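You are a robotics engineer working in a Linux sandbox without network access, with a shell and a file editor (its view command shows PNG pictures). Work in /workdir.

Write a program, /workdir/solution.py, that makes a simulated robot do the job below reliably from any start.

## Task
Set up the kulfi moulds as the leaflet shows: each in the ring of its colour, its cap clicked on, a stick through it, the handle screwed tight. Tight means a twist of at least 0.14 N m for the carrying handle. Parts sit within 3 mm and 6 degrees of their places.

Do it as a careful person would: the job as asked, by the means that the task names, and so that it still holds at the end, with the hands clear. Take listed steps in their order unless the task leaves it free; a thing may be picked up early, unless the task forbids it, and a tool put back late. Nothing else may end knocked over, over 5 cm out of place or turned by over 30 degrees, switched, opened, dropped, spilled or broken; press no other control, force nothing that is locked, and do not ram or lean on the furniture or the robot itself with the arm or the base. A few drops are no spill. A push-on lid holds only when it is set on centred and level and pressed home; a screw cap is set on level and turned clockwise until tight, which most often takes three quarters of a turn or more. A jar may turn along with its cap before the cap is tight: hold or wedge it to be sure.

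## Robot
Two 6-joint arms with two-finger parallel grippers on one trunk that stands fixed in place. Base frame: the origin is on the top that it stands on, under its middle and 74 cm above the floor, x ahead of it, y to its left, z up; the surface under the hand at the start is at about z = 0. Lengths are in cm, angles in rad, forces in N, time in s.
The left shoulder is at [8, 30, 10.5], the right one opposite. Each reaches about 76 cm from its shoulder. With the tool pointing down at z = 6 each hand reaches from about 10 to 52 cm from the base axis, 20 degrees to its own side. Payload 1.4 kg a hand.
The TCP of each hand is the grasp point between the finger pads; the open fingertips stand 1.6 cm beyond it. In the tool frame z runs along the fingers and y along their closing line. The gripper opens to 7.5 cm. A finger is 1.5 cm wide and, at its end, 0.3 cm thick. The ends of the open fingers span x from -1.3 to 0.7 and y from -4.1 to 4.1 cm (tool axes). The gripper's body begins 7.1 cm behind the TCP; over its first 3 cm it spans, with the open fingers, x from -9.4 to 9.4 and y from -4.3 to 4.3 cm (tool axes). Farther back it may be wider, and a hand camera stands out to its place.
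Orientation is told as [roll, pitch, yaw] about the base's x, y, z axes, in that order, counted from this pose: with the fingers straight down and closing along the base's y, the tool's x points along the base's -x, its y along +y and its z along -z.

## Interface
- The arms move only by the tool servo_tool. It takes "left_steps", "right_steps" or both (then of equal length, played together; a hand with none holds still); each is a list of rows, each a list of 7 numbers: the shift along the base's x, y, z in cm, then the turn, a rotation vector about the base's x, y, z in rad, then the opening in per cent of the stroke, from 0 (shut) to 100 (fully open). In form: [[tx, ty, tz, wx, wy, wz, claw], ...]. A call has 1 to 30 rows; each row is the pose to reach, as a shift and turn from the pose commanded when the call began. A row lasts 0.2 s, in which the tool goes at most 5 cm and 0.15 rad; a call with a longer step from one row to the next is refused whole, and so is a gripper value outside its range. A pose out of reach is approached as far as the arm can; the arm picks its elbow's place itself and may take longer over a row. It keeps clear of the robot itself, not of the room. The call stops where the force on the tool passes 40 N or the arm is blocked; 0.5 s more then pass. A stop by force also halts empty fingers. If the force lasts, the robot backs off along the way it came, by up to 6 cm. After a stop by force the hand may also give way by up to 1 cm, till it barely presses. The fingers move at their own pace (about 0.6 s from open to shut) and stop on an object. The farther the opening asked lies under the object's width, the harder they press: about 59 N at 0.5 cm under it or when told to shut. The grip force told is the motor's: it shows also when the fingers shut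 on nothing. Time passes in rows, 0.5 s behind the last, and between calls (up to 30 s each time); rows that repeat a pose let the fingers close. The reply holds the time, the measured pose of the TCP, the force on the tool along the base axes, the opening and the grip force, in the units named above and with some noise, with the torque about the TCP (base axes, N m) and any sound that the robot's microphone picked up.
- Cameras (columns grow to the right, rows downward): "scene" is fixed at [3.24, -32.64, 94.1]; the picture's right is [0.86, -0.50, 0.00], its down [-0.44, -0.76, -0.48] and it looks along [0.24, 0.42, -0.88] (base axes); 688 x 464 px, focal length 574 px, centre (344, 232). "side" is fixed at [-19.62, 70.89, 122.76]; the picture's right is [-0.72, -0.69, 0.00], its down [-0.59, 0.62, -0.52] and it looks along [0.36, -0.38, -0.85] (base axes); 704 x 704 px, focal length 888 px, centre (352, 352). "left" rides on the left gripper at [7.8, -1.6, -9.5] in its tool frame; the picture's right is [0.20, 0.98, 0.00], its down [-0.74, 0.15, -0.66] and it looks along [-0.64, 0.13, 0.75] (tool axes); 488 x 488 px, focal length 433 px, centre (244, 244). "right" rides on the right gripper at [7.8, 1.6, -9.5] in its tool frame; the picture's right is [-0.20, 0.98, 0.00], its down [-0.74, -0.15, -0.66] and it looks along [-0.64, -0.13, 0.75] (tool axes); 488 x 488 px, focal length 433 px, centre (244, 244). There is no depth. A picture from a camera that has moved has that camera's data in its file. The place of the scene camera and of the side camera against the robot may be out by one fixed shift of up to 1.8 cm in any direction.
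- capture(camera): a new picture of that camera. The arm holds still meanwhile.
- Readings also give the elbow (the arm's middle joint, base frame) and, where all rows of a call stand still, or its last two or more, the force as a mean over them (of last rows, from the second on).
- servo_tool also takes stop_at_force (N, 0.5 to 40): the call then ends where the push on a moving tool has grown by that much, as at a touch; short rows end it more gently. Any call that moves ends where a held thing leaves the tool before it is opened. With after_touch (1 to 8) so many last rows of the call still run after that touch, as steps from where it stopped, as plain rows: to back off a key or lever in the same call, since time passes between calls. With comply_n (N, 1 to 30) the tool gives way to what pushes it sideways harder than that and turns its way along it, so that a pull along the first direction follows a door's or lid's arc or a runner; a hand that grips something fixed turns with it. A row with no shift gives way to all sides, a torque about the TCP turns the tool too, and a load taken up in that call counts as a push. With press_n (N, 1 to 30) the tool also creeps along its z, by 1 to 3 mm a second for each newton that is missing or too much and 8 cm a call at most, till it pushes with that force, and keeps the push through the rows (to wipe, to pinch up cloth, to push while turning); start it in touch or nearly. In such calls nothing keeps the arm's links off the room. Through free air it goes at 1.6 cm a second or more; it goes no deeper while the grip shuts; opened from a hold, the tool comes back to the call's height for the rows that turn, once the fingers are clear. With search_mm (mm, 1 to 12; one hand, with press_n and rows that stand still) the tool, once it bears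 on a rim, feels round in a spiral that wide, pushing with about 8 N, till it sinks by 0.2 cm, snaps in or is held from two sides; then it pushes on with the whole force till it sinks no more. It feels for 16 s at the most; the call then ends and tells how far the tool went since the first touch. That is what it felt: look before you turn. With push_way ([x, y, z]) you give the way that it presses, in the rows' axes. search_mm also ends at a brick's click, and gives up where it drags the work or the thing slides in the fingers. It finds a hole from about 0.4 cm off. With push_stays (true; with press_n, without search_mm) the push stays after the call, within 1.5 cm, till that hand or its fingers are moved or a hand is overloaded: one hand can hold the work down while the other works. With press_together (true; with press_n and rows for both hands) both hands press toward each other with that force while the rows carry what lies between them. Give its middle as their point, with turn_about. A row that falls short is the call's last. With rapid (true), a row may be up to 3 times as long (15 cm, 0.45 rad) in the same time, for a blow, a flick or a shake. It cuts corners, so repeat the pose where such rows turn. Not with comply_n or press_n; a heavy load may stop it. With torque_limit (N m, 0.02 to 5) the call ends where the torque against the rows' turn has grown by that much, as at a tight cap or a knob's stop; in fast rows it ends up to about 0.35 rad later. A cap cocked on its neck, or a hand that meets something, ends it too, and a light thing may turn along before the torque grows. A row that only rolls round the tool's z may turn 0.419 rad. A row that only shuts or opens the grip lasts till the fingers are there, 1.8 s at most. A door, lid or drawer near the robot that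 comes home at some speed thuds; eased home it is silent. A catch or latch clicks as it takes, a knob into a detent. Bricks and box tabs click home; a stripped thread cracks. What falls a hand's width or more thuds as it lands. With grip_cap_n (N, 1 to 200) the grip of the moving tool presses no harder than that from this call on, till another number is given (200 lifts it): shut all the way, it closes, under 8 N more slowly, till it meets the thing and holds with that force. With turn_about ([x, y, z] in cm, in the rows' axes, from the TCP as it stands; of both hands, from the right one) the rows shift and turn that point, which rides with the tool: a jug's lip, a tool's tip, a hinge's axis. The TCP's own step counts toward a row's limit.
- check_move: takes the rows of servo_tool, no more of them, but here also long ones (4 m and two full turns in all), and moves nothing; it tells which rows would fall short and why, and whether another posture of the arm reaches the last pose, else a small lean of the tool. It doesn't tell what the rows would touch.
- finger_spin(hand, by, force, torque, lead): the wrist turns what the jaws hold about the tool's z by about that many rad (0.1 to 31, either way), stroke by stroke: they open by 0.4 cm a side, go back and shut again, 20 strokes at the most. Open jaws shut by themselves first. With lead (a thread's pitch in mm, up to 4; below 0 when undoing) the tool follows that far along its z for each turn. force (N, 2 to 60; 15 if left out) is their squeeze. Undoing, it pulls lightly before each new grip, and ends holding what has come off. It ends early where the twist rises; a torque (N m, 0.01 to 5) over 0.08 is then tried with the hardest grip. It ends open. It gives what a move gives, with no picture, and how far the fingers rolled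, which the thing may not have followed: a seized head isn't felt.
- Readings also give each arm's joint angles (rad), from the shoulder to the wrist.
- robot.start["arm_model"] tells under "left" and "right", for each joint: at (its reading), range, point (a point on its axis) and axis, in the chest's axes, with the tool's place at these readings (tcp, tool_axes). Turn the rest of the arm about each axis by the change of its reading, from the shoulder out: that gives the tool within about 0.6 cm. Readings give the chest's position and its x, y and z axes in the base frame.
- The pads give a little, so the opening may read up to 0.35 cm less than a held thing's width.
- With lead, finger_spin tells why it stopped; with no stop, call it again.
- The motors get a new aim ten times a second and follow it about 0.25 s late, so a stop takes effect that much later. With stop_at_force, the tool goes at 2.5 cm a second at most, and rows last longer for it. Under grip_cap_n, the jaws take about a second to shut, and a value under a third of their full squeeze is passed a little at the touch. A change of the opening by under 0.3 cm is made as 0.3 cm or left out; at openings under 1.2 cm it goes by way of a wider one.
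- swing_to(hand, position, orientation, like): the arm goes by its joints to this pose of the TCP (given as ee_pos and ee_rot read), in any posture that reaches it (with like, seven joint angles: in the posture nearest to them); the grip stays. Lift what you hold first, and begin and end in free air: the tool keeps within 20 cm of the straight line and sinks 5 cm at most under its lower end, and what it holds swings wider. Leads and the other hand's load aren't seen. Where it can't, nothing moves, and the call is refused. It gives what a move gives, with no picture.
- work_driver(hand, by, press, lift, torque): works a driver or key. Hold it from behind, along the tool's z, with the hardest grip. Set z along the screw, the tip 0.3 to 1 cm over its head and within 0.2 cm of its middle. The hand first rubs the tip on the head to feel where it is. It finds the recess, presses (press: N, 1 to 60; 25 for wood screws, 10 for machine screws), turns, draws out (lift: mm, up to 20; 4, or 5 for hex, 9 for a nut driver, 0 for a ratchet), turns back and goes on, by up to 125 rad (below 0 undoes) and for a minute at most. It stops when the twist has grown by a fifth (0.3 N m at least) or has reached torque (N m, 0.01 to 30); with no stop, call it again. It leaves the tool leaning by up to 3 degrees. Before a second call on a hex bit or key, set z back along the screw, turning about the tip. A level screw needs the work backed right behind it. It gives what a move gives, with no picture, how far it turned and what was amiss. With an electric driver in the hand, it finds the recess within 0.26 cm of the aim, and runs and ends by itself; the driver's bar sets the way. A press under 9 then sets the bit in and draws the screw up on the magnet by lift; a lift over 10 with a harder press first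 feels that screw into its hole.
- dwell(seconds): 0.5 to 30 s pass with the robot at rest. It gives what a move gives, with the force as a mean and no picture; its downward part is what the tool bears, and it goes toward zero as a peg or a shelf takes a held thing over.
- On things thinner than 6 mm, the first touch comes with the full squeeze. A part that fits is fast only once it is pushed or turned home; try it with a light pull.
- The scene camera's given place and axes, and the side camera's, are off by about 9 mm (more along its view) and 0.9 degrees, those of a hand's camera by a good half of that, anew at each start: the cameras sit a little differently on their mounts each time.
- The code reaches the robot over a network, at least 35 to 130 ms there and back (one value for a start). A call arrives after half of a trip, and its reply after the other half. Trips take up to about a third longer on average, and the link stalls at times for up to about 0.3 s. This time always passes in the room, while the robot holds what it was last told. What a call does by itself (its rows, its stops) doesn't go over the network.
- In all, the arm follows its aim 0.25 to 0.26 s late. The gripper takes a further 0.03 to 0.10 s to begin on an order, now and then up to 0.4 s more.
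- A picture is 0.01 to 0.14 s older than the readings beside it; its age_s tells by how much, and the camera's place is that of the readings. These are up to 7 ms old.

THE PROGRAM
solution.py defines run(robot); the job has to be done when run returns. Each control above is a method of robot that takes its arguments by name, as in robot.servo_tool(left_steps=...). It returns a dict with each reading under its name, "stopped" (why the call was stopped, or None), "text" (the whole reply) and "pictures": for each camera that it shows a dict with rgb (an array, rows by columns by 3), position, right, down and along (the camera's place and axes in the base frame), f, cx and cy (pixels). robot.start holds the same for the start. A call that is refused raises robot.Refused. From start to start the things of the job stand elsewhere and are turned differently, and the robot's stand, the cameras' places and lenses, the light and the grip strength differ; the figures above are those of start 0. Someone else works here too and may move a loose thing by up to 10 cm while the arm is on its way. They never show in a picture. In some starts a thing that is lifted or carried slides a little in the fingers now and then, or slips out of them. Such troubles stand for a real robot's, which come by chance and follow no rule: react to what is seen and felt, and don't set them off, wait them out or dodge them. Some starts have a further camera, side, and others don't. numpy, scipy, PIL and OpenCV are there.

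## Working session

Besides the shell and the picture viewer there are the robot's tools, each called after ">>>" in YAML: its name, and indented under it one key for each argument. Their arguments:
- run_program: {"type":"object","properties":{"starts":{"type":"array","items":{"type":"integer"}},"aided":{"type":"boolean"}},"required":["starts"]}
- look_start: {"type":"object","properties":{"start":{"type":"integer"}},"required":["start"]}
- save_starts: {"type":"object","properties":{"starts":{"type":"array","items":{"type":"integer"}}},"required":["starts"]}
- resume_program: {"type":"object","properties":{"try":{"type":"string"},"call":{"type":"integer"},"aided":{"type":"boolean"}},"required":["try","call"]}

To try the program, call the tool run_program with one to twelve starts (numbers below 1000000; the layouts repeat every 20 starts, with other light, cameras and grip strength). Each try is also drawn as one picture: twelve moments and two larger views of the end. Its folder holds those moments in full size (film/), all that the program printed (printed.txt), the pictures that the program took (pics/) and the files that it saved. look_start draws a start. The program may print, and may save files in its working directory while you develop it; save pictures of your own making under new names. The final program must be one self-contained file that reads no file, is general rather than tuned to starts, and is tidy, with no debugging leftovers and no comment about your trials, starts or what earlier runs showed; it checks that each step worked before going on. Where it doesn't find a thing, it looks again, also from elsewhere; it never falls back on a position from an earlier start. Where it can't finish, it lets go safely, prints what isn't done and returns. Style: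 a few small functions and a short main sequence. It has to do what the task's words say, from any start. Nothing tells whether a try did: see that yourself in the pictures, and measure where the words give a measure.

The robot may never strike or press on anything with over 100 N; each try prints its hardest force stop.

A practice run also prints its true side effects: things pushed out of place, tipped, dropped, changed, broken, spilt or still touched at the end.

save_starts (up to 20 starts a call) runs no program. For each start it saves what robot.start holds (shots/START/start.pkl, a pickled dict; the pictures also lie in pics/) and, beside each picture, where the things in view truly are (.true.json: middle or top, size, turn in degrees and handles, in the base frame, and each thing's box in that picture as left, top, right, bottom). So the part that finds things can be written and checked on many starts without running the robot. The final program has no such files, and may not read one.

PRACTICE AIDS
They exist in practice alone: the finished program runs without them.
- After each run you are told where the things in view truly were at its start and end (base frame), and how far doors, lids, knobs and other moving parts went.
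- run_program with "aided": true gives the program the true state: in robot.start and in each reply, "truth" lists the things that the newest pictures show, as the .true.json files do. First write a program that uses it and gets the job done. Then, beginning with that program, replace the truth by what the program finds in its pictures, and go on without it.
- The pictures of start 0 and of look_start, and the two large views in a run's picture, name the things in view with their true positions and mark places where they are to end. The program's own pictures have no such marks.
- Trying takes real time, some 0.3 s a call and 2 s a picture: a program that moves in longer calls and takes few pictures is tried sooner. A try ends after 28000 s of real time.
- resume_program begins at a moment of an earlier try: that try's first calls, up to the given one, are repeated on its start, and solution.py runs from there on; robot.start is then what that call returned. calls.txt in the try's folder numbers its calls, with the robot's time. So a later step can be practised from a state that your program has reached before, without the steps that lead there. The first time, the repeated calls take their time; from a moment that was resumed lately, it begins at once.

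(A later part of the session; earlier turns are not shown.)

>>> run_program:
  starts: [20,22,23,24,25,26,27,29,31,32,33,34]
  aided: true

```text
start 20: the program did not end by itself; ended at 211 s after 77 calls; force stops 0; side effects: none; picture: runs/028_start20/film.png
truly, at the start (base frame, cm): kulfi stand middle [33.0, 21.0, 3.3], turned -90.0 degrees; yellow kulfi mould middle [29.4, 38.2, 5.3], turned -112.0 degrees; bamboo stick middle [40.7, 1.5, 7.7], turned 90.0 degrees; green kulfi mould middle [13.4, 55.9, 1.7], turned -94.0 degrees; bamboo stick middle [40.7, -3.5, 7.7], turned 90.0 degrees; pink kulfi mould middle [42.9, 55.9, 5.3], turned -45.0 degrees; bamboo stick middle [40.7, -8.5, 7.7], turned 90.0 degrees; blue kulfi mould middle [21.4, 40.7, 5.3], turned 90.0 degrees; bamboo stick middle [44.7, 1.5, 7.7], turned 90.0 degrees; orange kulfi mould middle [37.6, 48.6, 5.3], turned 76.0 degrees; bamboo stick middle [44.7, -3.5, 7.7], turned 90.0 degrees; white kulfi mould middle [21.0, 47.2, 5.3], turned -135.0 degrees; bamboo stick middle [44.7, -8.5, 7.7], turned 90.0 degrees; yellow mould cap middle [7.6, -13.7, 1.0], turned 6.0 degrees; green mould cap middle [47.5, -15.4, 1.4], turned -58.0 degrees; pink mould cap middle [21.7, -3.5, 1.9], turned 90.0 degrees
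truly, at the end (base frame, cm): kulfi stand middle [33.0, 21.0, 3.3], turned -90.0 degrees; yellow kulfi mould middle [29.4, 38.2, 5.3], turned -112.0 degrees; bamboo stick middle [40.7, 1.5, 7.7], turned 90.0 degrees; green kulfi mould middle [13.4, 55.9, 1.7], turned -94.0 degrees; bamboo stick middle [40.7, -3.5, 7.7], turned 90.0 degrees; pink kulfi mould middle [42.9, 55.9, 5.3], turned -45.0 degrees; bamboo stick middle [40.7, -8.5, 7.7], turned 90.0 degrees; blue kulfi mould middle [21.4, 40.7, 5.3], turned 90.0 degrees; bamboo stick middle [44.7, 1.5, 7.7], turned 90.0 degrees; orange kulfi mould middle [37.6, 48.6, 5.3], turned 76.0 degrees; bamboo stick middle [44.7, -3.5, 7.7], turned 90.0 degrees; white kulfi mould middle [21.0, 47.2, 5.3], turned -135.0 degrees; bamboo stick middle [44.7, -8.5, 7.7], turned 90.0 degrees; yellow mould cap middle [7.6, -13.7, 1.0], turned 6.0 degrees; green mould cap middle [47.5, -15.4, 1.4], turned -58.0 degrees; pink mould cap middle [21.7, -3.5, 1.9], turned 90.0 degrees

start 22: the program ran to its end; ended at 524 s after 233 calls; force stops 0; side effects: none; picture: runs/028_start22/film.png
truly, at the start (base frame, cm): kulfi stand middle [33.0, 11.0, 3.3], turned -90.0 degrees; yellow kulfi mould middle [28.8, 30.5, 5.3], turned 90.0 degrees; bamboo stick middle [42.1, -8.7, 7.7], turned 92.0 degrees; green kulfi mould middle [32.7, 50.9, 1.7], turned 0.0 degrees; bamboo stick middle [42.3, -13.7, 7.7], turned 92.0 degrees; pink kulfi mould middle [44.3, 44.3, 5.3], turned 40.0 degrees; bamboo stick middle [42.4, -18.7, 7.7], turned 92.0 degrees; blue kulfi mould middle [21.3, 27.0, 5.3], turned -16.0 degrees; bamboo stick middle [46.1, -8.6, 7.7], turned 92.0 degrees; orange kulfi mould middle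 [37.5, 37.4, 5.3], turned 4.0 degrees; bamboo stick middle [46.3, -13.6, 7.7], turned 92.0 degrees; white kulfi mould middle [20.6, 34.9, 5.3], turned 158.0 degrees; bamboo stick middle [46.4, -18.6, 7.7], turned 92.0 degrees; yellow mould cap middle [11.6, -15.9, 1.0], turned 173.0 degrees; green mould cap middle [39.3, -25.5, 1.7], turned 97.0 degrees; pink mould cap middle [23.3, -17.0, 1.9], turned 161.0 degrees
truly, at the end (base frame, cm): kulfi stand middle [33.0, 11.0, 3.3], turned -90.0 degrees; yellow kulfi mould middle [33.0, 3.9, 5.1], turned 89.0 degrees; bamboo stick middle [42.1, -8.7, 7.7], turned 92.0 degrees; green kulfi mould middle [32.7, 50.9, 1.7], turned 0.0 degrees; bamboo stick middle [42.3, -13.7, 7.7], turned 92.0 degrees; pink kulfi mould middle [39.2, 14.5, 5.1], turned 40.0 degrees; bamboo stick middle [42.4, -18.7, 7.7], turned 92.0 degrees; blue kulfi mould middle [33.0, 17.9, 5.1], turned -15.0 degrees; bamboo stick middle [46.1, -8.6, 7.7], turned 92.0 degrees; orange kulfi mould middle [26.9, 14.5, 5.1], turned 4.0 degrees; bamboo stick middle [46.3, -13.6, 7.7], turned 92.0 degrees; white kulfi mould middle [27.1, 7.5, 5.1], turned 46.0 degrees; bamboo stick middle [46.4, -18.6, 7.7], turned 92.0 degrees; yellow mould cap middle [11.6, -15.9, 1.0], turned 173.0 degrees; green mould cap middle [39.3, -25.5, 1.7], turned 97.0 degrees; pink mould cap middle [23.3, -17.0, 1.9], turned 161.0 degrees
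Mishap: no clear way for the arm
Mishap: no clear way for the arm
Mishap: no clear way for the arm
Mishap: no clear way for the arm
Mishap: no clear way for the arm
Mishap: no clear way for the arm
Mishap: no clear way for the arm
^^^^
RuntimeError: dev budget

start 23: the simulator could not run this start; take another

start 24: the program did not end by itself; ended at 127 s after 48 calls; force stops 0; side effects: none; picture: runs/028_start24/film.png
truly, at the start (base frame, cm): kulfi stand middle [38.5, 20.0, 3.3], turned -88.0 degrees; yellow kulfi mould middle [29.9, 37.3, 5.3], turned 39.0 degrees; bamboo stick middle [40.7, 1.5, 7.7], turned 90.0 degrees; green kulfi mould middle [36.2, 62.2, 1.8], turned -21.0 degrees; bamboo stick middle [40.7, -3.5, 7.7], turned 90.0 degrees; pink kulfi mould middle [34.6, 48.2, 5.3], turned -50.0 degrees; bamboo stick middle [40.7, -8.5, 7.7], turned 90.0 degrees; blue kulfi mould middle [20.9, 37.3, 5.3], turned 158.0 degrees; bamboo stick middle [44.7, 1.5, 7.7], turned 90.0 degrees; orange kulfi mould middle [43.5, 51.5, 5.3], turned 72.0 degrees; bamboo stick middle [44.7, -3.5, 7.7], turned 90.0 degrees; white kulfi mould middle [20.1, 52.7, 5.3], turned -123.0 degrees; bamboo stick middle [44.7, -8.5, 7.7], turned 90.0 degrees; yellow mould cap middle [21.4, -13.0, 1.9], turned 78.0 degrees; green mould cap middle [30.7, -11.1, 1.9], turned 90.0 degrees; pink mould cap middle [20.3, -4.0, 1.9], turned 173.0 degrees
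truly, at the end (base frame, cm): kulfi stand middle [33.4, 20.7, 3.3], turned -88.0 degrees; yellow kulfi mould middle [29.9, 37.3, 5.3], turned 39.0 degrees; bamboo stick middle [40.7, 1.5, 7.7], turned 90.0 degrees; green kulfi mould middle [36.2, 62.2, 1.8], turned -21.0 degrees; bamboo stick middle [40.7, -3.5, 7.7], turned 90.0 degrees; pink kulfi mould middle [34.6, 48.2, 5.3], turned -50.0 degrees; bamboo stick middle [40.7, -8.5, 7.7], turned 90.0 degrees; blue kulfi mould middle [20.9, 37.3, 5.3], turned 158.0 degrees; bamboo stick middle [44.7, 1.5, 7.7], turned 90.0 degrees; orange kulfi mould middle [43.5, 51.5, 5.3], turned 72.0 degrees; bamboo stick middle [44.7, -3.5, 7.7], turned 90.0 degrees; white kulfi mould middle [20.1, 52.7, 5.3], turned -123.0 degrees; bamboo stick middle [44.7, -8.5, 7.7], turned 90.0 degrees; yellow mould cap middle [21.4, -13.0, 1.9], turned 78.0 degrees; green mould cap middle [30.7, -11.1, 1.9], turned 90.0 degrees; pink mould cap middle [20.3, -4.0, 1.9], turned 173.0 degrees

start 25: the program did not end by itself; ended at 185 s after 64 calls; force stops 0; side effects: none; picture: runs/028_start25/film.png
truly, at the start (base frame, cm): kulfi stand middle [33.0, 11.0, 3.3], turned -90.0 degrees; yellow kulfi mould middle [28.1, 34.0, 5.3], turned -108.0 degrees; bamboo stick middle [40.7, -8.5, 7.7], turned 90.0 degrees; green kulfi mould middle [23.3, 48.2, 4.4], turned 111.0 degrees; bamboo stick middle [40.7, -13.5, 7.7], turned 90.0 degrees; pink kulfi mould middle [36.4, 33.1, 5.3], turned -108.0 degrees; bamboo stick middle [40.7, -18.5, 7.7], turned 90.0 degrees; blue kulfi mould middle [17.1, 23.2, 4.4], turned -12.0 degrees; bamboo stick middle [44.7, -8.5, 7.7], turned 90.0 degrees; orange kulfi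 mould middle [51.1, 37.3, 1.7], turned -99.0 degrees; bamboo stick middle [44.7, -13.5, 7.7], turned 90.0 degrees; white kulfi mould middle [33.0, 50.9, 1.7], turned 0.0 degrees; bamboo stick middle [44.7, -18.5, 7.7], turned 90.0 degrees; yellow mould cap middle [23.1, -13.3, 1.9], turned 0.0 degrees; green mould cap middle [31.4, -24.9, 1.8], turned -14.0 degrees; pink mould cap middle [11.2, -14.0, 1.0], turned 10.0 degrees
truly, at the end (base frame, cm): kulfi stand middle [33.0, 11.0, 3.3], turned -90.0 degrees; yellow kulfi mould middle [28.1, 34.0, 5.3], turned -108.0 degrees; bamboo stick middle [40.7, -8.5, 7.7], turned 90.0 degrees; green kulfi mould middle [23.3, 48.2, 4.4], turned 111.0 degrees; bamboo stick middle [40.7, -13.5, 7.7], turned 90.0 degrees; pink kulfi mould middle [36.4, 33.1, 5.3], turned -108.0 degrees; bamboo stick middle [40.7, -18.5, 7.7], turned 90.0 degrees; blue kulfi mould middle [17.1, 23.2, 4.4], turned -12.0 degrees; bamboo stick middle [44.7, -8.5, 7.7], turned 90.0 degrees; orange kulfi mould middle [51.1, 37.3, 1.7], turned -99.0 degrees; bamboo stick middle [44.7, -13.5, 7.7], turned 90.0 degrees; white kulfi mould middle [33.0, 50.9, 1.7], turned 0.0 degrees; bamboo stick middle [44.7, -18.5, 7.7], turned 90.0 degrees; yellow mould cap middle [23.1, -13.3, 1.9], turned 0.0 degrees; green mould cap middle [31.4, -24.9, 1.8], turned -14.0 degrees; pink mould cap middle [11.2, -14.0, 1.0], turned 10.0 degrees

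start 26: the program ran to its end; ended at 657 s after 282 calls; force stops 0; side effects: none; picture: runs/028_start26/film.png
truly, at the start (base frame, cm): kulfi stand middle [33.0, 11.0, 3.3], turned -90.0 degrees; yellow kulfi mould middle [39.8, 51.0, 1.7], turned 178.0 degrees; bamboo stick middle [40.7, -8.5, 7.7], turned 90.0 degrees; green kulfi mould middle [22.2, 37.6, 5.3], turned 174.0 degrees; bamboo stick middle [40.7, -13.5, 7.7], turned 90.0 degrees; pink kulfi mould middle [33.8, 33.4, 5.3], turned -127.0 degrees; bamboo stick middle [40.7, -18.5, 7.7], turned 90.0 degrees; blue kulfi mould middle [26.5, 28.4, 5.3], turned 157.0 degrees; bamboo stick middle [44.7, -8.5, 7.7], turned 90.0 degrees; orange kulfi mould middle [51.1, 38.6, 1.8], turned 114.0 degrees; bamboo stick middle [44.7, -13.5, 7.7], turned 90.0 degrees; white kulfi mould middle [25.9, 52.2, 1.8], turned 21.0 degrees; bamboo stick middle [44.7, -18.5, 7.7], turned 90.0 degrees; yellow mould cap middle [16.8, -24.0, 1.5], turned 137.0 degrees; green mould cap middle [47.3, -24.7, 1.4], turned -132.0 degrees; pink mould cap middle [9.6, -13.6, 1.0], turned -163.0 degrees
truly, at the end (base frame, cm): kulfi stand middle [33.0, 11.0, 3.3], turned -90.0 degrees; yellow kulfi mould middle [32.9, 4.0, 5.2], turned 55.0 degrees; bamboo stick middle [40.7, -8.5, 7.7], turned 90.0 degrees; green kulfi mould middle [39.1, 7.4, 5.1], turned 65.0 degrees; bamboo stick middle [40.7, -13.5, 7.7], turned 90.0 degrees; pink kulfi mould middle [39.1, 14.4, 5.1], turned -127.0 degrees; bamboo stick middle [40.7, -18.5, 7.7], turned 90.0 degrees; blue kulfi mould middle [33.0, 17.9, 5.1], turned 155.0 degrees; bamboo stick middle [44.7, -8.5, 7.7], turned 90.0 degrees; orange kulfi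 mould middle [27.0, 14.6, 5.1], turned 166.0 degrees; bamboo stick middle [44.7, -13.5, 7.7], turned 90.0 degrees; white kulfi mould middle [25.9, 52.2, 1.8], turned 21.0 degrees; bamboo stick middle [44.7, -18.5, 7.7], turned 90.0 degrees; yellow mould cap middle [16.8, -24.0, 1.5], turned 137.0 degrees; green mould cap middle [47.3, -24.7, 1.4], turned -132.0 degrees; pink mould cap middle [9.6, -13.6, 1.0], turned -163.0 degrees
Mishap: no clear way for the arm
Mishap: no clear way for the arm
Mishap: no clear way for the arm
Mishap: no clear way for the arm
Mishap: no clear way for the arm
Mishap: no clear way for the arm
Mishap: no clear way for the arm
Mishap: no clear way for the arm
Stopped: not every mould could be put in its place
^^^^
RuntimeError: dev budget

start 27: the program ran to its end; ended at 707 s after 289 calls; force stops 0; side effects: none; picture: runs/028_start27/film.png
truly, at the start (base frame, cm): kulfi stand middle [30.3, 15.7, 3.3], turned 8.0 degrees; yellow kulfi mould middle [15.9, 33.7, 5.3], turned -98.0 degrees; bamboo stick middle [35.7, -3.5, 7.7], turned 90.0 degrees; green kulfi mould middle [15.2, 56.8, 1.8], turned 15.0 degrees; bamboo stick middle [35.7, -8.5, 7.7], turned 90.0 degrees; pink kulfi mould middle [22.5, 35.3, 5.3], turned -63.0 degrees; bamboo stick middle [35.7, -13.5, 7.7], turned 90.0 degrees; blue kulfi mould middle [43.3, 44.2, 4.4], turned 137.0 degrees; bamboo stick middle [39.7, -3.5, 7.7], turned 90.0 degrees; orange kulfi mould middle [37.4, 55.8, 1.7], turned -171.0 degrees; bamboo stick middle [39.7, -8.5, 7.7], turned 90.0 degrees; white kulfi mould middle [23.7, 49.7, 5.3], turned -73.0 degrees; bamboo stick middle [39.7, -13.5, 7.7], turned 90.0 degrees; yellow mould cap middle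 [13.7, -19.1, 1.6], turned 165.0 degrees; green mould cap middle [26.8, -20.0, 1.7], turned -72.0 degrees; pink mould cap middle [11.1, -7.9, 1.5], turned 84.0 degrees
truly, at the end (base frame, cm): kulfi stand middle [30.3, 15.7, 3.3], turned 8.0 degrees; yellow kulfi mould middle [37.3, 16.6, 5.1], turned -99.0 degrees; bamboo stick middle [35.7, -3.5, 7.7], turned 90.0 degrees; green kulfi mould middle [15.2, 56.8, 1.8], turned 15.0 degrees; bamboo stick middle [35.7, -8.5, 7.7], turned 90.0 degrees; pink kulfi mould middle [25.9, 21.1, 5.1], turned -63.0 degrees; bamboo stick middle [35.7, -13.5, 7.7], turned 90.0 degrees; blue kulfi mould middle [23.4, 14.7, 5.1], turned 136.0 degrees; bamboo stick middle [39.7, -3.5, 7.7], turned 90.0 degrees; orange kulfi mould middle [37.4, 55.8, 1.7], turned -171.0 degrees; bamboo stick middle [39.7, -8.5, 7.7], turned 90.0 degrees; white kulfi mould middle [34.6, 10.1, 5.1], turned -74.0 degrees; bamboo stick middle [39.7, -13.5, 7.7], turned 90.0 degrees; yellow mould cap middle [13.7, -19.1, 1.6], turned 165.0 degrees; green mould cap middle [26.8, -20.0, 1.7], turned -72.0 degrees; pink mould cap middle [11.1, -7.9, 1.5], turned 84.0 degrees
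Mishap: the white mould isn't where it was
Mishap: the yellow mould isn't where it was
Mishap: the white mould isn't where it was
Mishap: no clear way for the arm
Mishap: no clear way for the arm
Mishap: no clear way for the arm
Mishap: no clear way for the arm
Mishap: no clear way for the arm
Stopped: not every mould could be put in its place
^^^^
RuntimeError: dev budget

start 29: the program did not end by itself; ended at 213 s after 79 calls; force stops 0; side effects: none; picture: runs/028_start29/film.png
truly, at the start (base frame, cm): kulfi stand middle [28.0, 21.0, 3.3], turned -90.0 degrees; yellow kulfi mould middle [23.9, 32.4, 4.8], turned -4.0 degrees; bamboo stick middle [34.9, 1.1, 7.7], turned 93.0 degrees; green kulfi mould middle [12.8, 51.0, 5.3], turned -35.0 degrees; bamboo stick middle [35.1, -3.9, 7.7], turned 93.0 degrees; pink kulfi mould middle [34.0, 34.8, 5.3], turned 87.0 degrees; bamboo stick middle [35.3, -8.9, 7.7], turned 93.0 degrees; blue kulfi mould middle [22.7, 41.2, 5.3], turned 40.0 degrees; bamboo stick middle [38.9, 1.3, 7.7], turned 93.0 degrees; orange kulfi mould middle [31.5, 45.5, 5.3], turned 91.0 degrees; bamboo stick middle [39.1, -3.7, 7.7], turned 93.0 degrees; white kulfi mould middle [21.3, 54.7, 5.3], turned 177.0 degrees; bamboo stick middle [39.3, -8.7, 7.7], turned 93.0 degrees; yellow mould cap middle [13.1, -12.7, 1.9], turned 105.0 degrees; green mould cap middle [26.2, -14.8, 1.9], turned -176.0 degrees; pink mould cap middle [10.1, -4.6, 1.4], turned 18.0 degrees
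truly, at the end (base frame, cm): kulfi stand middle [28.0, 21.0, 3.3], turned -90.0 degrees; yellow kulfi mould middle [23.9, 32.4, 4.8], turned -4.0 degrees; bamboo stick middle [34.9, 1.1, 7.7], turned 93.0 degrees; green kulfi mould middle [12.8, 51.0, 5.3], turned -35.0 degrees; bamboo stick middle [35.1, -3.9, 7.7], turned 93.0 degrees; pink kulfi mould middle [34.0, 34.8, 5.3], turned 87.0 degrees; bamboo stick middle [35.3, -8.9, 7.7], turned 93.0 degrees; blue kulfi mould middle [22.7, 41.2, 5.3], turned 40.0 degrees; bamboo stick middle [38.9, 1.3, 7.7], turned 93.0 degrees; orange kulfi mould middle [31.5, 45.5, 5.3], turned 91.0 degrees; bamboo stick middle [39.1, -3.7, 7.7], turned 93.0 degrees; white kulfi mould middle [21.3, 54.7, 5.3], turned 177.0 degrees; bamboo stick middle [39.3, -8.7, 7.7], turned 93.0 degrees; yellow mould cap middle [13.1, -12.7, 1.9], turned 105.0 degrees; green mould cap middle [26.2, -14.8, 1.9], turned -176.0 degrees; pink mould cap middle [10.1, -4.6, 1.4], turned 18.0 degrees

start 31: the program ran to its end; ended at 1770 s after 915 calls; force stops 0; side effects: none; picture: runs/028_start31/film.png
truly, at the start (base frame, cm): kulfi stand middle [28.0, 21.0, 3.3], turned -90.0 degrees; yellow kulfi mould middle [24.6, 35.8, 5.3], turned 134.0 degrees; bamboo stick middle [35.7, 1.5, 7.7], turned 90.0 degrees; green kulfi mould middle [16.7, 55.6, 5.3], turned -135.0 degrees; bamboo stick middle [35.7, -3.5, 7.7], turned 90.0 degrees; pink kulfi mould middle [35.1, 37.9, 5.3], turned -15.0 degrees; bamboo stick middle [35.7, -8.5, 7.7], turned 90.0 degrees; blue kulfi mould middle [15.0, 37.0, 5.3], turned -166.0 degrees; bamboo stick middle [39.7, 1.5, 7.7], turned 90.0 degrees; orange kulfi mould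 middle [29.9, 45.2, 5.3], turned -42.0 degrees; bamboo stick middle [39.7, -3.5, 7.7], turned 90.0 degrees; white kulfi mould middle [24.8, 55.4, 5.3], turned 2.0 degrees; bamboo stick middle [39.7, -8.5, 7.7], turned 90.0 degrees; yellow mould cap middle [7.1, -9.8, 1.0], turned -83.0 degrees; green mould cap middle [27.7, -15.3, 1.6], turned -25.0 degrees; pink mould cap middle [14.1, 5.7, 1.8], turned -165.0 degrees
truly, at the end (base frame, cm): kulfi stand middle [28.0, 21.0, 3.3], turned -90.0 degrees; yellow kulfi mould middle [28.0, 14.0, 5.1], turned 54.0 degrees; bamboo stick middle [34.1, 17.6, 7.8], turned 94.0 degrees; green kulfi mould middle [34.0, 17.5, 5.1], turned -152.0 degrees; bamboo stick middle [28.0, 28.0, 7.9], turned 89.0 degrees; pink kulfi mould middle [34.0, 24.5, 5.1], turned -16.0 degrees; bamboo stick middle [22.0, 17.7, 7.8], turned 95.0 degrees; blue kulfi mould middle [28.0, 28.0, 5.1], turned 119.0 degrees; bamboo stick middle [34.1, 24.4, 7.9], turned 169.0 degrees; orange kulfi mould middle [22.0, 24.5, 5.1], turned -133.0 degrees; bamboo stick middle [22.0, 24.6, 7.9], turned 160.0 degrees; white kulfi mould middle [21.9, 17.6, 5.1], turned -59.0 degrees; bamboo stick middle [28.1, 13.9, 7.9], turned 88.0 degrees; yellow mould cap middle [28.0, 14.0, 9.7], turned -84.0 degrees; green mould cap middle [34.0, 17.5, 9.7], turned 98.0 degrees; pink mould cap middle [34.0, 24.5, 9.7], turned -168.0 degrees
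Mishap: the left arm was stopped: stopped in row 7 (left hand): the held thing left the tool; the commanded pose is now the measured one
Mishap: the left arm was stopped: out of reach
The kulfi set is put together.
180 pics 915 calls

start 32: the program ran to its end; ended at 2025 s after 958 calls; force stops 0; side effects: none; picture: runs/028_start32/film.png
truly, at the start (base frame, cm): kulfi stand middle [31.3, 15.3, 3.3], turned 90.0 degrees; yellow kulfi mould middle [16.6, 28.5, 4.4], turned 105.0 degrees; bamboo stick middle [40.7, -5.5, 7.7], turned 88.0 degrees; green kulfi mould middle [25.8, 48.9, 5.3], turned -114.0 degrees; bamboo stick middle [40.5, -10.5, 7.7], turned 88.0 degrees; pink kulfi mould middle [44.1, 49.1, 5.3], turned 56.0 degrees; bamboo stick middle [40.3, -15.5, 7.7], turned 88.0 degrees; blue kulfi mould middle [23.6, 31.9, 5.3], turned 111.0 degrees; bamboo stick middle [44.7, -5.7, 7.7], turned 88.0 degrees; orange kulfi mould middle [34.1, 41.7, 5.3], turned 70.0 degrees; bamboo stick middle [44.5, -10.7, 7.7], turned 88.0 degrees; white kulfi mould middle [27.5, 40.7, 5.3], turned 77.0 degrees; bamboo stick middle [44.3, -15.7, 7.7], turned 88.0 degrees; yellow mould cap middle [22.8, -20.4, 1.9], turned 161.0 degrees; green mould cap middle [37.6, -20.5, 1.9], turned -30.0 degrees; pink mould cap middle [10.1, -14.2, 1.0], turned 94.0 degrees
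truly, at the end (base frame, cm): kulfi stand middle [31.3, 15.3, 3.3], turned 91.0 degrees; yellow kulfi mould middle [31.2, 22.3, 5.1], turned 76.0 degrees; bamboo stick middle [40.7, -5.5, 7.7], turned 88.0 degrees; green kulfi mould middle [25.3, 18.7, 5.1], turned 137.0 degrees; bamboo stick middle [40.5, -10.5, 7.7], turned 88.0 degrees; pink kulfi mould middle [25.3, 11.7, 5.2], turned -1.0 degrees; bamboo stick middle [40.3, -15.5, 7.7], turned 88.0 degrees; blue kulfi mould middle [31.5, 8.3, 5.2], turned 32.0 degrees; bamboo stick middle [44.7, -5.7, 7.7], turned 88.0 degrees; orange kulfi mould middle [37.4, 11.9, 5.1], turned 60.0 degrees; bamboo stick middle [44.5, -10.7, 7.7], turned 88.0 degrees; white kulfi mould middle [37.4, 18.8, 5.1], turned -4.0 degrees; bamboo stick middle [44.3, -15.7, 7.7], turned 88.0 degrees; yellow mould cap middle [31.2, 22.3, 9.7], turned -57.0 degrees; green mould cap middle [25.3, 18.7, 9.7], turned -20.0 degrees; pink mould cap middle [23.6, 12.1, 9.4], turned 106.0 degrees
Mishap: the orange cap can't be put there as it is held
Mishap: a straight move leaves the arm's reach
Mishap: the orange cap is nowhere to be seen
Mishap: the orange cap is nowhere to be seen
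^^^^
RuntimeError: dev budget

start 33: the program ran to its end; ended at 886 s after 451 calls; force stops 0; side effects: none; picture: runs/028_start33/film.png
truly, at the start (base frame, cm): kulfi stand middle [28.0, 21.0, 3.3], turned -90.0 degrees; yellow kulfi mould middle [39.4, 52.3, 5.3], turned -92.0 degrees; bamboo stick middle [35.7, 1.5, 7.7], turned 90.0 degrees; green kulfi mould middle [26.0, 57.8, 4.4], turned 24.0 degrees; bamboo stick middle [35.7, -3.5, 7.7], turned 90.0 degrees; pink kulfi mould middle [31.1, 48.9, 5.3], turned 146.0 degrees; bamboo stick middle [35.7, -8.5, 7.7], turned 90.0 degrees; blue kulfi mould middle [37.4, 38.4, 5.3], turned -65.0 degrees; bamboo stick middle [39.7, 1.5, 7.7], turned 90.0 degrees; orange kulfi mould middle [23.0, 37.2, 5.3], turned -18.0 degrees; bamboo stick middle [39.7, -3.5, 7.7], turned 90.0 degrees; white kulfi mould middle [18.2, 51.1, 5.3], turned -4.0 degrees; bamboo stick middle [39.7, -8.5, 7.7], turned 90.0 degrees; yellow mould cap middle [13.0, -14.6, 1.5], turned -117.0 degrees; green mould cap middle [30.7, -14.2, 1.9], turned 112.0 degrees; pink mould cap middle [9.8, -1.3, 1.0], turned -94.0 degrees
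truly, at the end (base frame, cm): kulfi stand middle [28.0, 21.0, 3.3], turned -90.0 degrees; yellow kulfi mould middle [28.0, 14.1, 5.1], turned -171.0 degrees; bamboo stick middle [35.7, 1.5, 7.7], turned 90.0 degrees; green kulfi mould middle [34.1, 17.4, 5.1], turned 14.0 degrees; bamboo stick middle [35.7, -3.5, 7.7], turned 90.0 degrees; pink kulfi mould middle [34.1, 24.4, 5.1], turned 145.0 degrees; bamboo stick middle [35.7, -8.5, 7.7], turned 90.0 degrees; blue kulfi mould middle [28.0, 28.0, 5.1], turned -67.0 degrees; bamboo stick middle [39.7, 1.5, 7.7], turned 90.0 degrees; orange kulfi mould middle [22.0, 24.5, 5.1], turned -19.0 degrees; bamboo stick middle [39.7, -3.5, 7.7], turned 90.0 degrees; white kulfi mould middle [22.0, 17.4, 5.1], turned -84.0 degrees; bamboo stick middle [39.7, -8.5, 7.7], turned 90.0 degrees; yellow mould cap middle [28.5, 1.6, 1.9], turned 70.0 degrees; green mould cap middle [34.1, 17.4, 9.7], turned 110.0 degrees; pink mould cap middle [9.8, -1.3, 1.0], turned -94.0 degrees
Mishap: a straight move leaves the arm's reach
Mishap: the right arm was stopped: out of reach
Mishap: the right arm was stopped: out of reach
Mishap: the right arm was stopped: out of reach
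^^^^
RuntimeError: dev budget

start 34: the simulator could not run this start; take another
```

```bash
cd /workdir; ls; ls src dev; wc -l src/*.py; ls runs 2>/dev/null | tail -20; free -m
```

```text
dev
mk.sh
pics
runs
shots
solution.py
src
start0
v
dev:
base0.py
base1.py
c10.py
c2.py
c3.py
c4.py
c5.py
c6.py
c7.py
c8.py
c9.py
c9b.py
cal.pkl
cal1.py
calls.py
col1.py
col2.py
col3.py
cover.py
cover2.py
d1.py
d2.py
dyn.py
e1.py
e2.py
e3.py
e4.py
e5.py
e6.py
e7.py
e8.py
ed.py
ev.sh
f3.py
f4.py
f5.py
f6.py
fake.py
fing.py
fing2.py
g1.py
g2.py
g3.py
g4.py
h1.py
h2.py
h3.py
h4.py
h5.py
h6.py
k1.py
kin0.py
l2.py
lag.py
lib.py
lm.py
mont.py
off.py
p1.py
r1.py
s1.py
slack.py
slack2.py
slack3.py
stiff.py
t1.py
t2.py
t3.py
t_plan.py
t_put.py
t_stand.py
t_stand2.py
top.py
vis0.py
vis1.py
vm.py
w1.py
w2.py
w3.py
w4.py
xp.py
xq.py
zoom.py

src:
10_geometry.py
20_arm.py
30_room.py
40_vision.py
45_eyes.py
50_things.py
60_scene.py
70_plan.py
80_look.py
85_job.py
  152 src/10_geometry.py
  155 src/20_arm.py
  113 src/30_room.py
  242 src/40_vision.py
   79 src/45_eyes.py
  119 src/50_things.py
  245 src/60_scene.py
  125 src/70_plan.py
  234 src/80_look.py
  438 src/85_job.py
 1902 total
021_start28
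022_start28
023_start28
024_start28
025_start28
026_start28
027_start0
027_start28
028_start20
028_start22
028_start23
028_start24
028_start25
028_start26
028_start27
028_start29
028_start31
028_start32
028_start33
028_start34
               total        used        free      shared  buff/cache   available
Mem:            3984         371        3595          13         242        3613
Swap:              0           0           0
```

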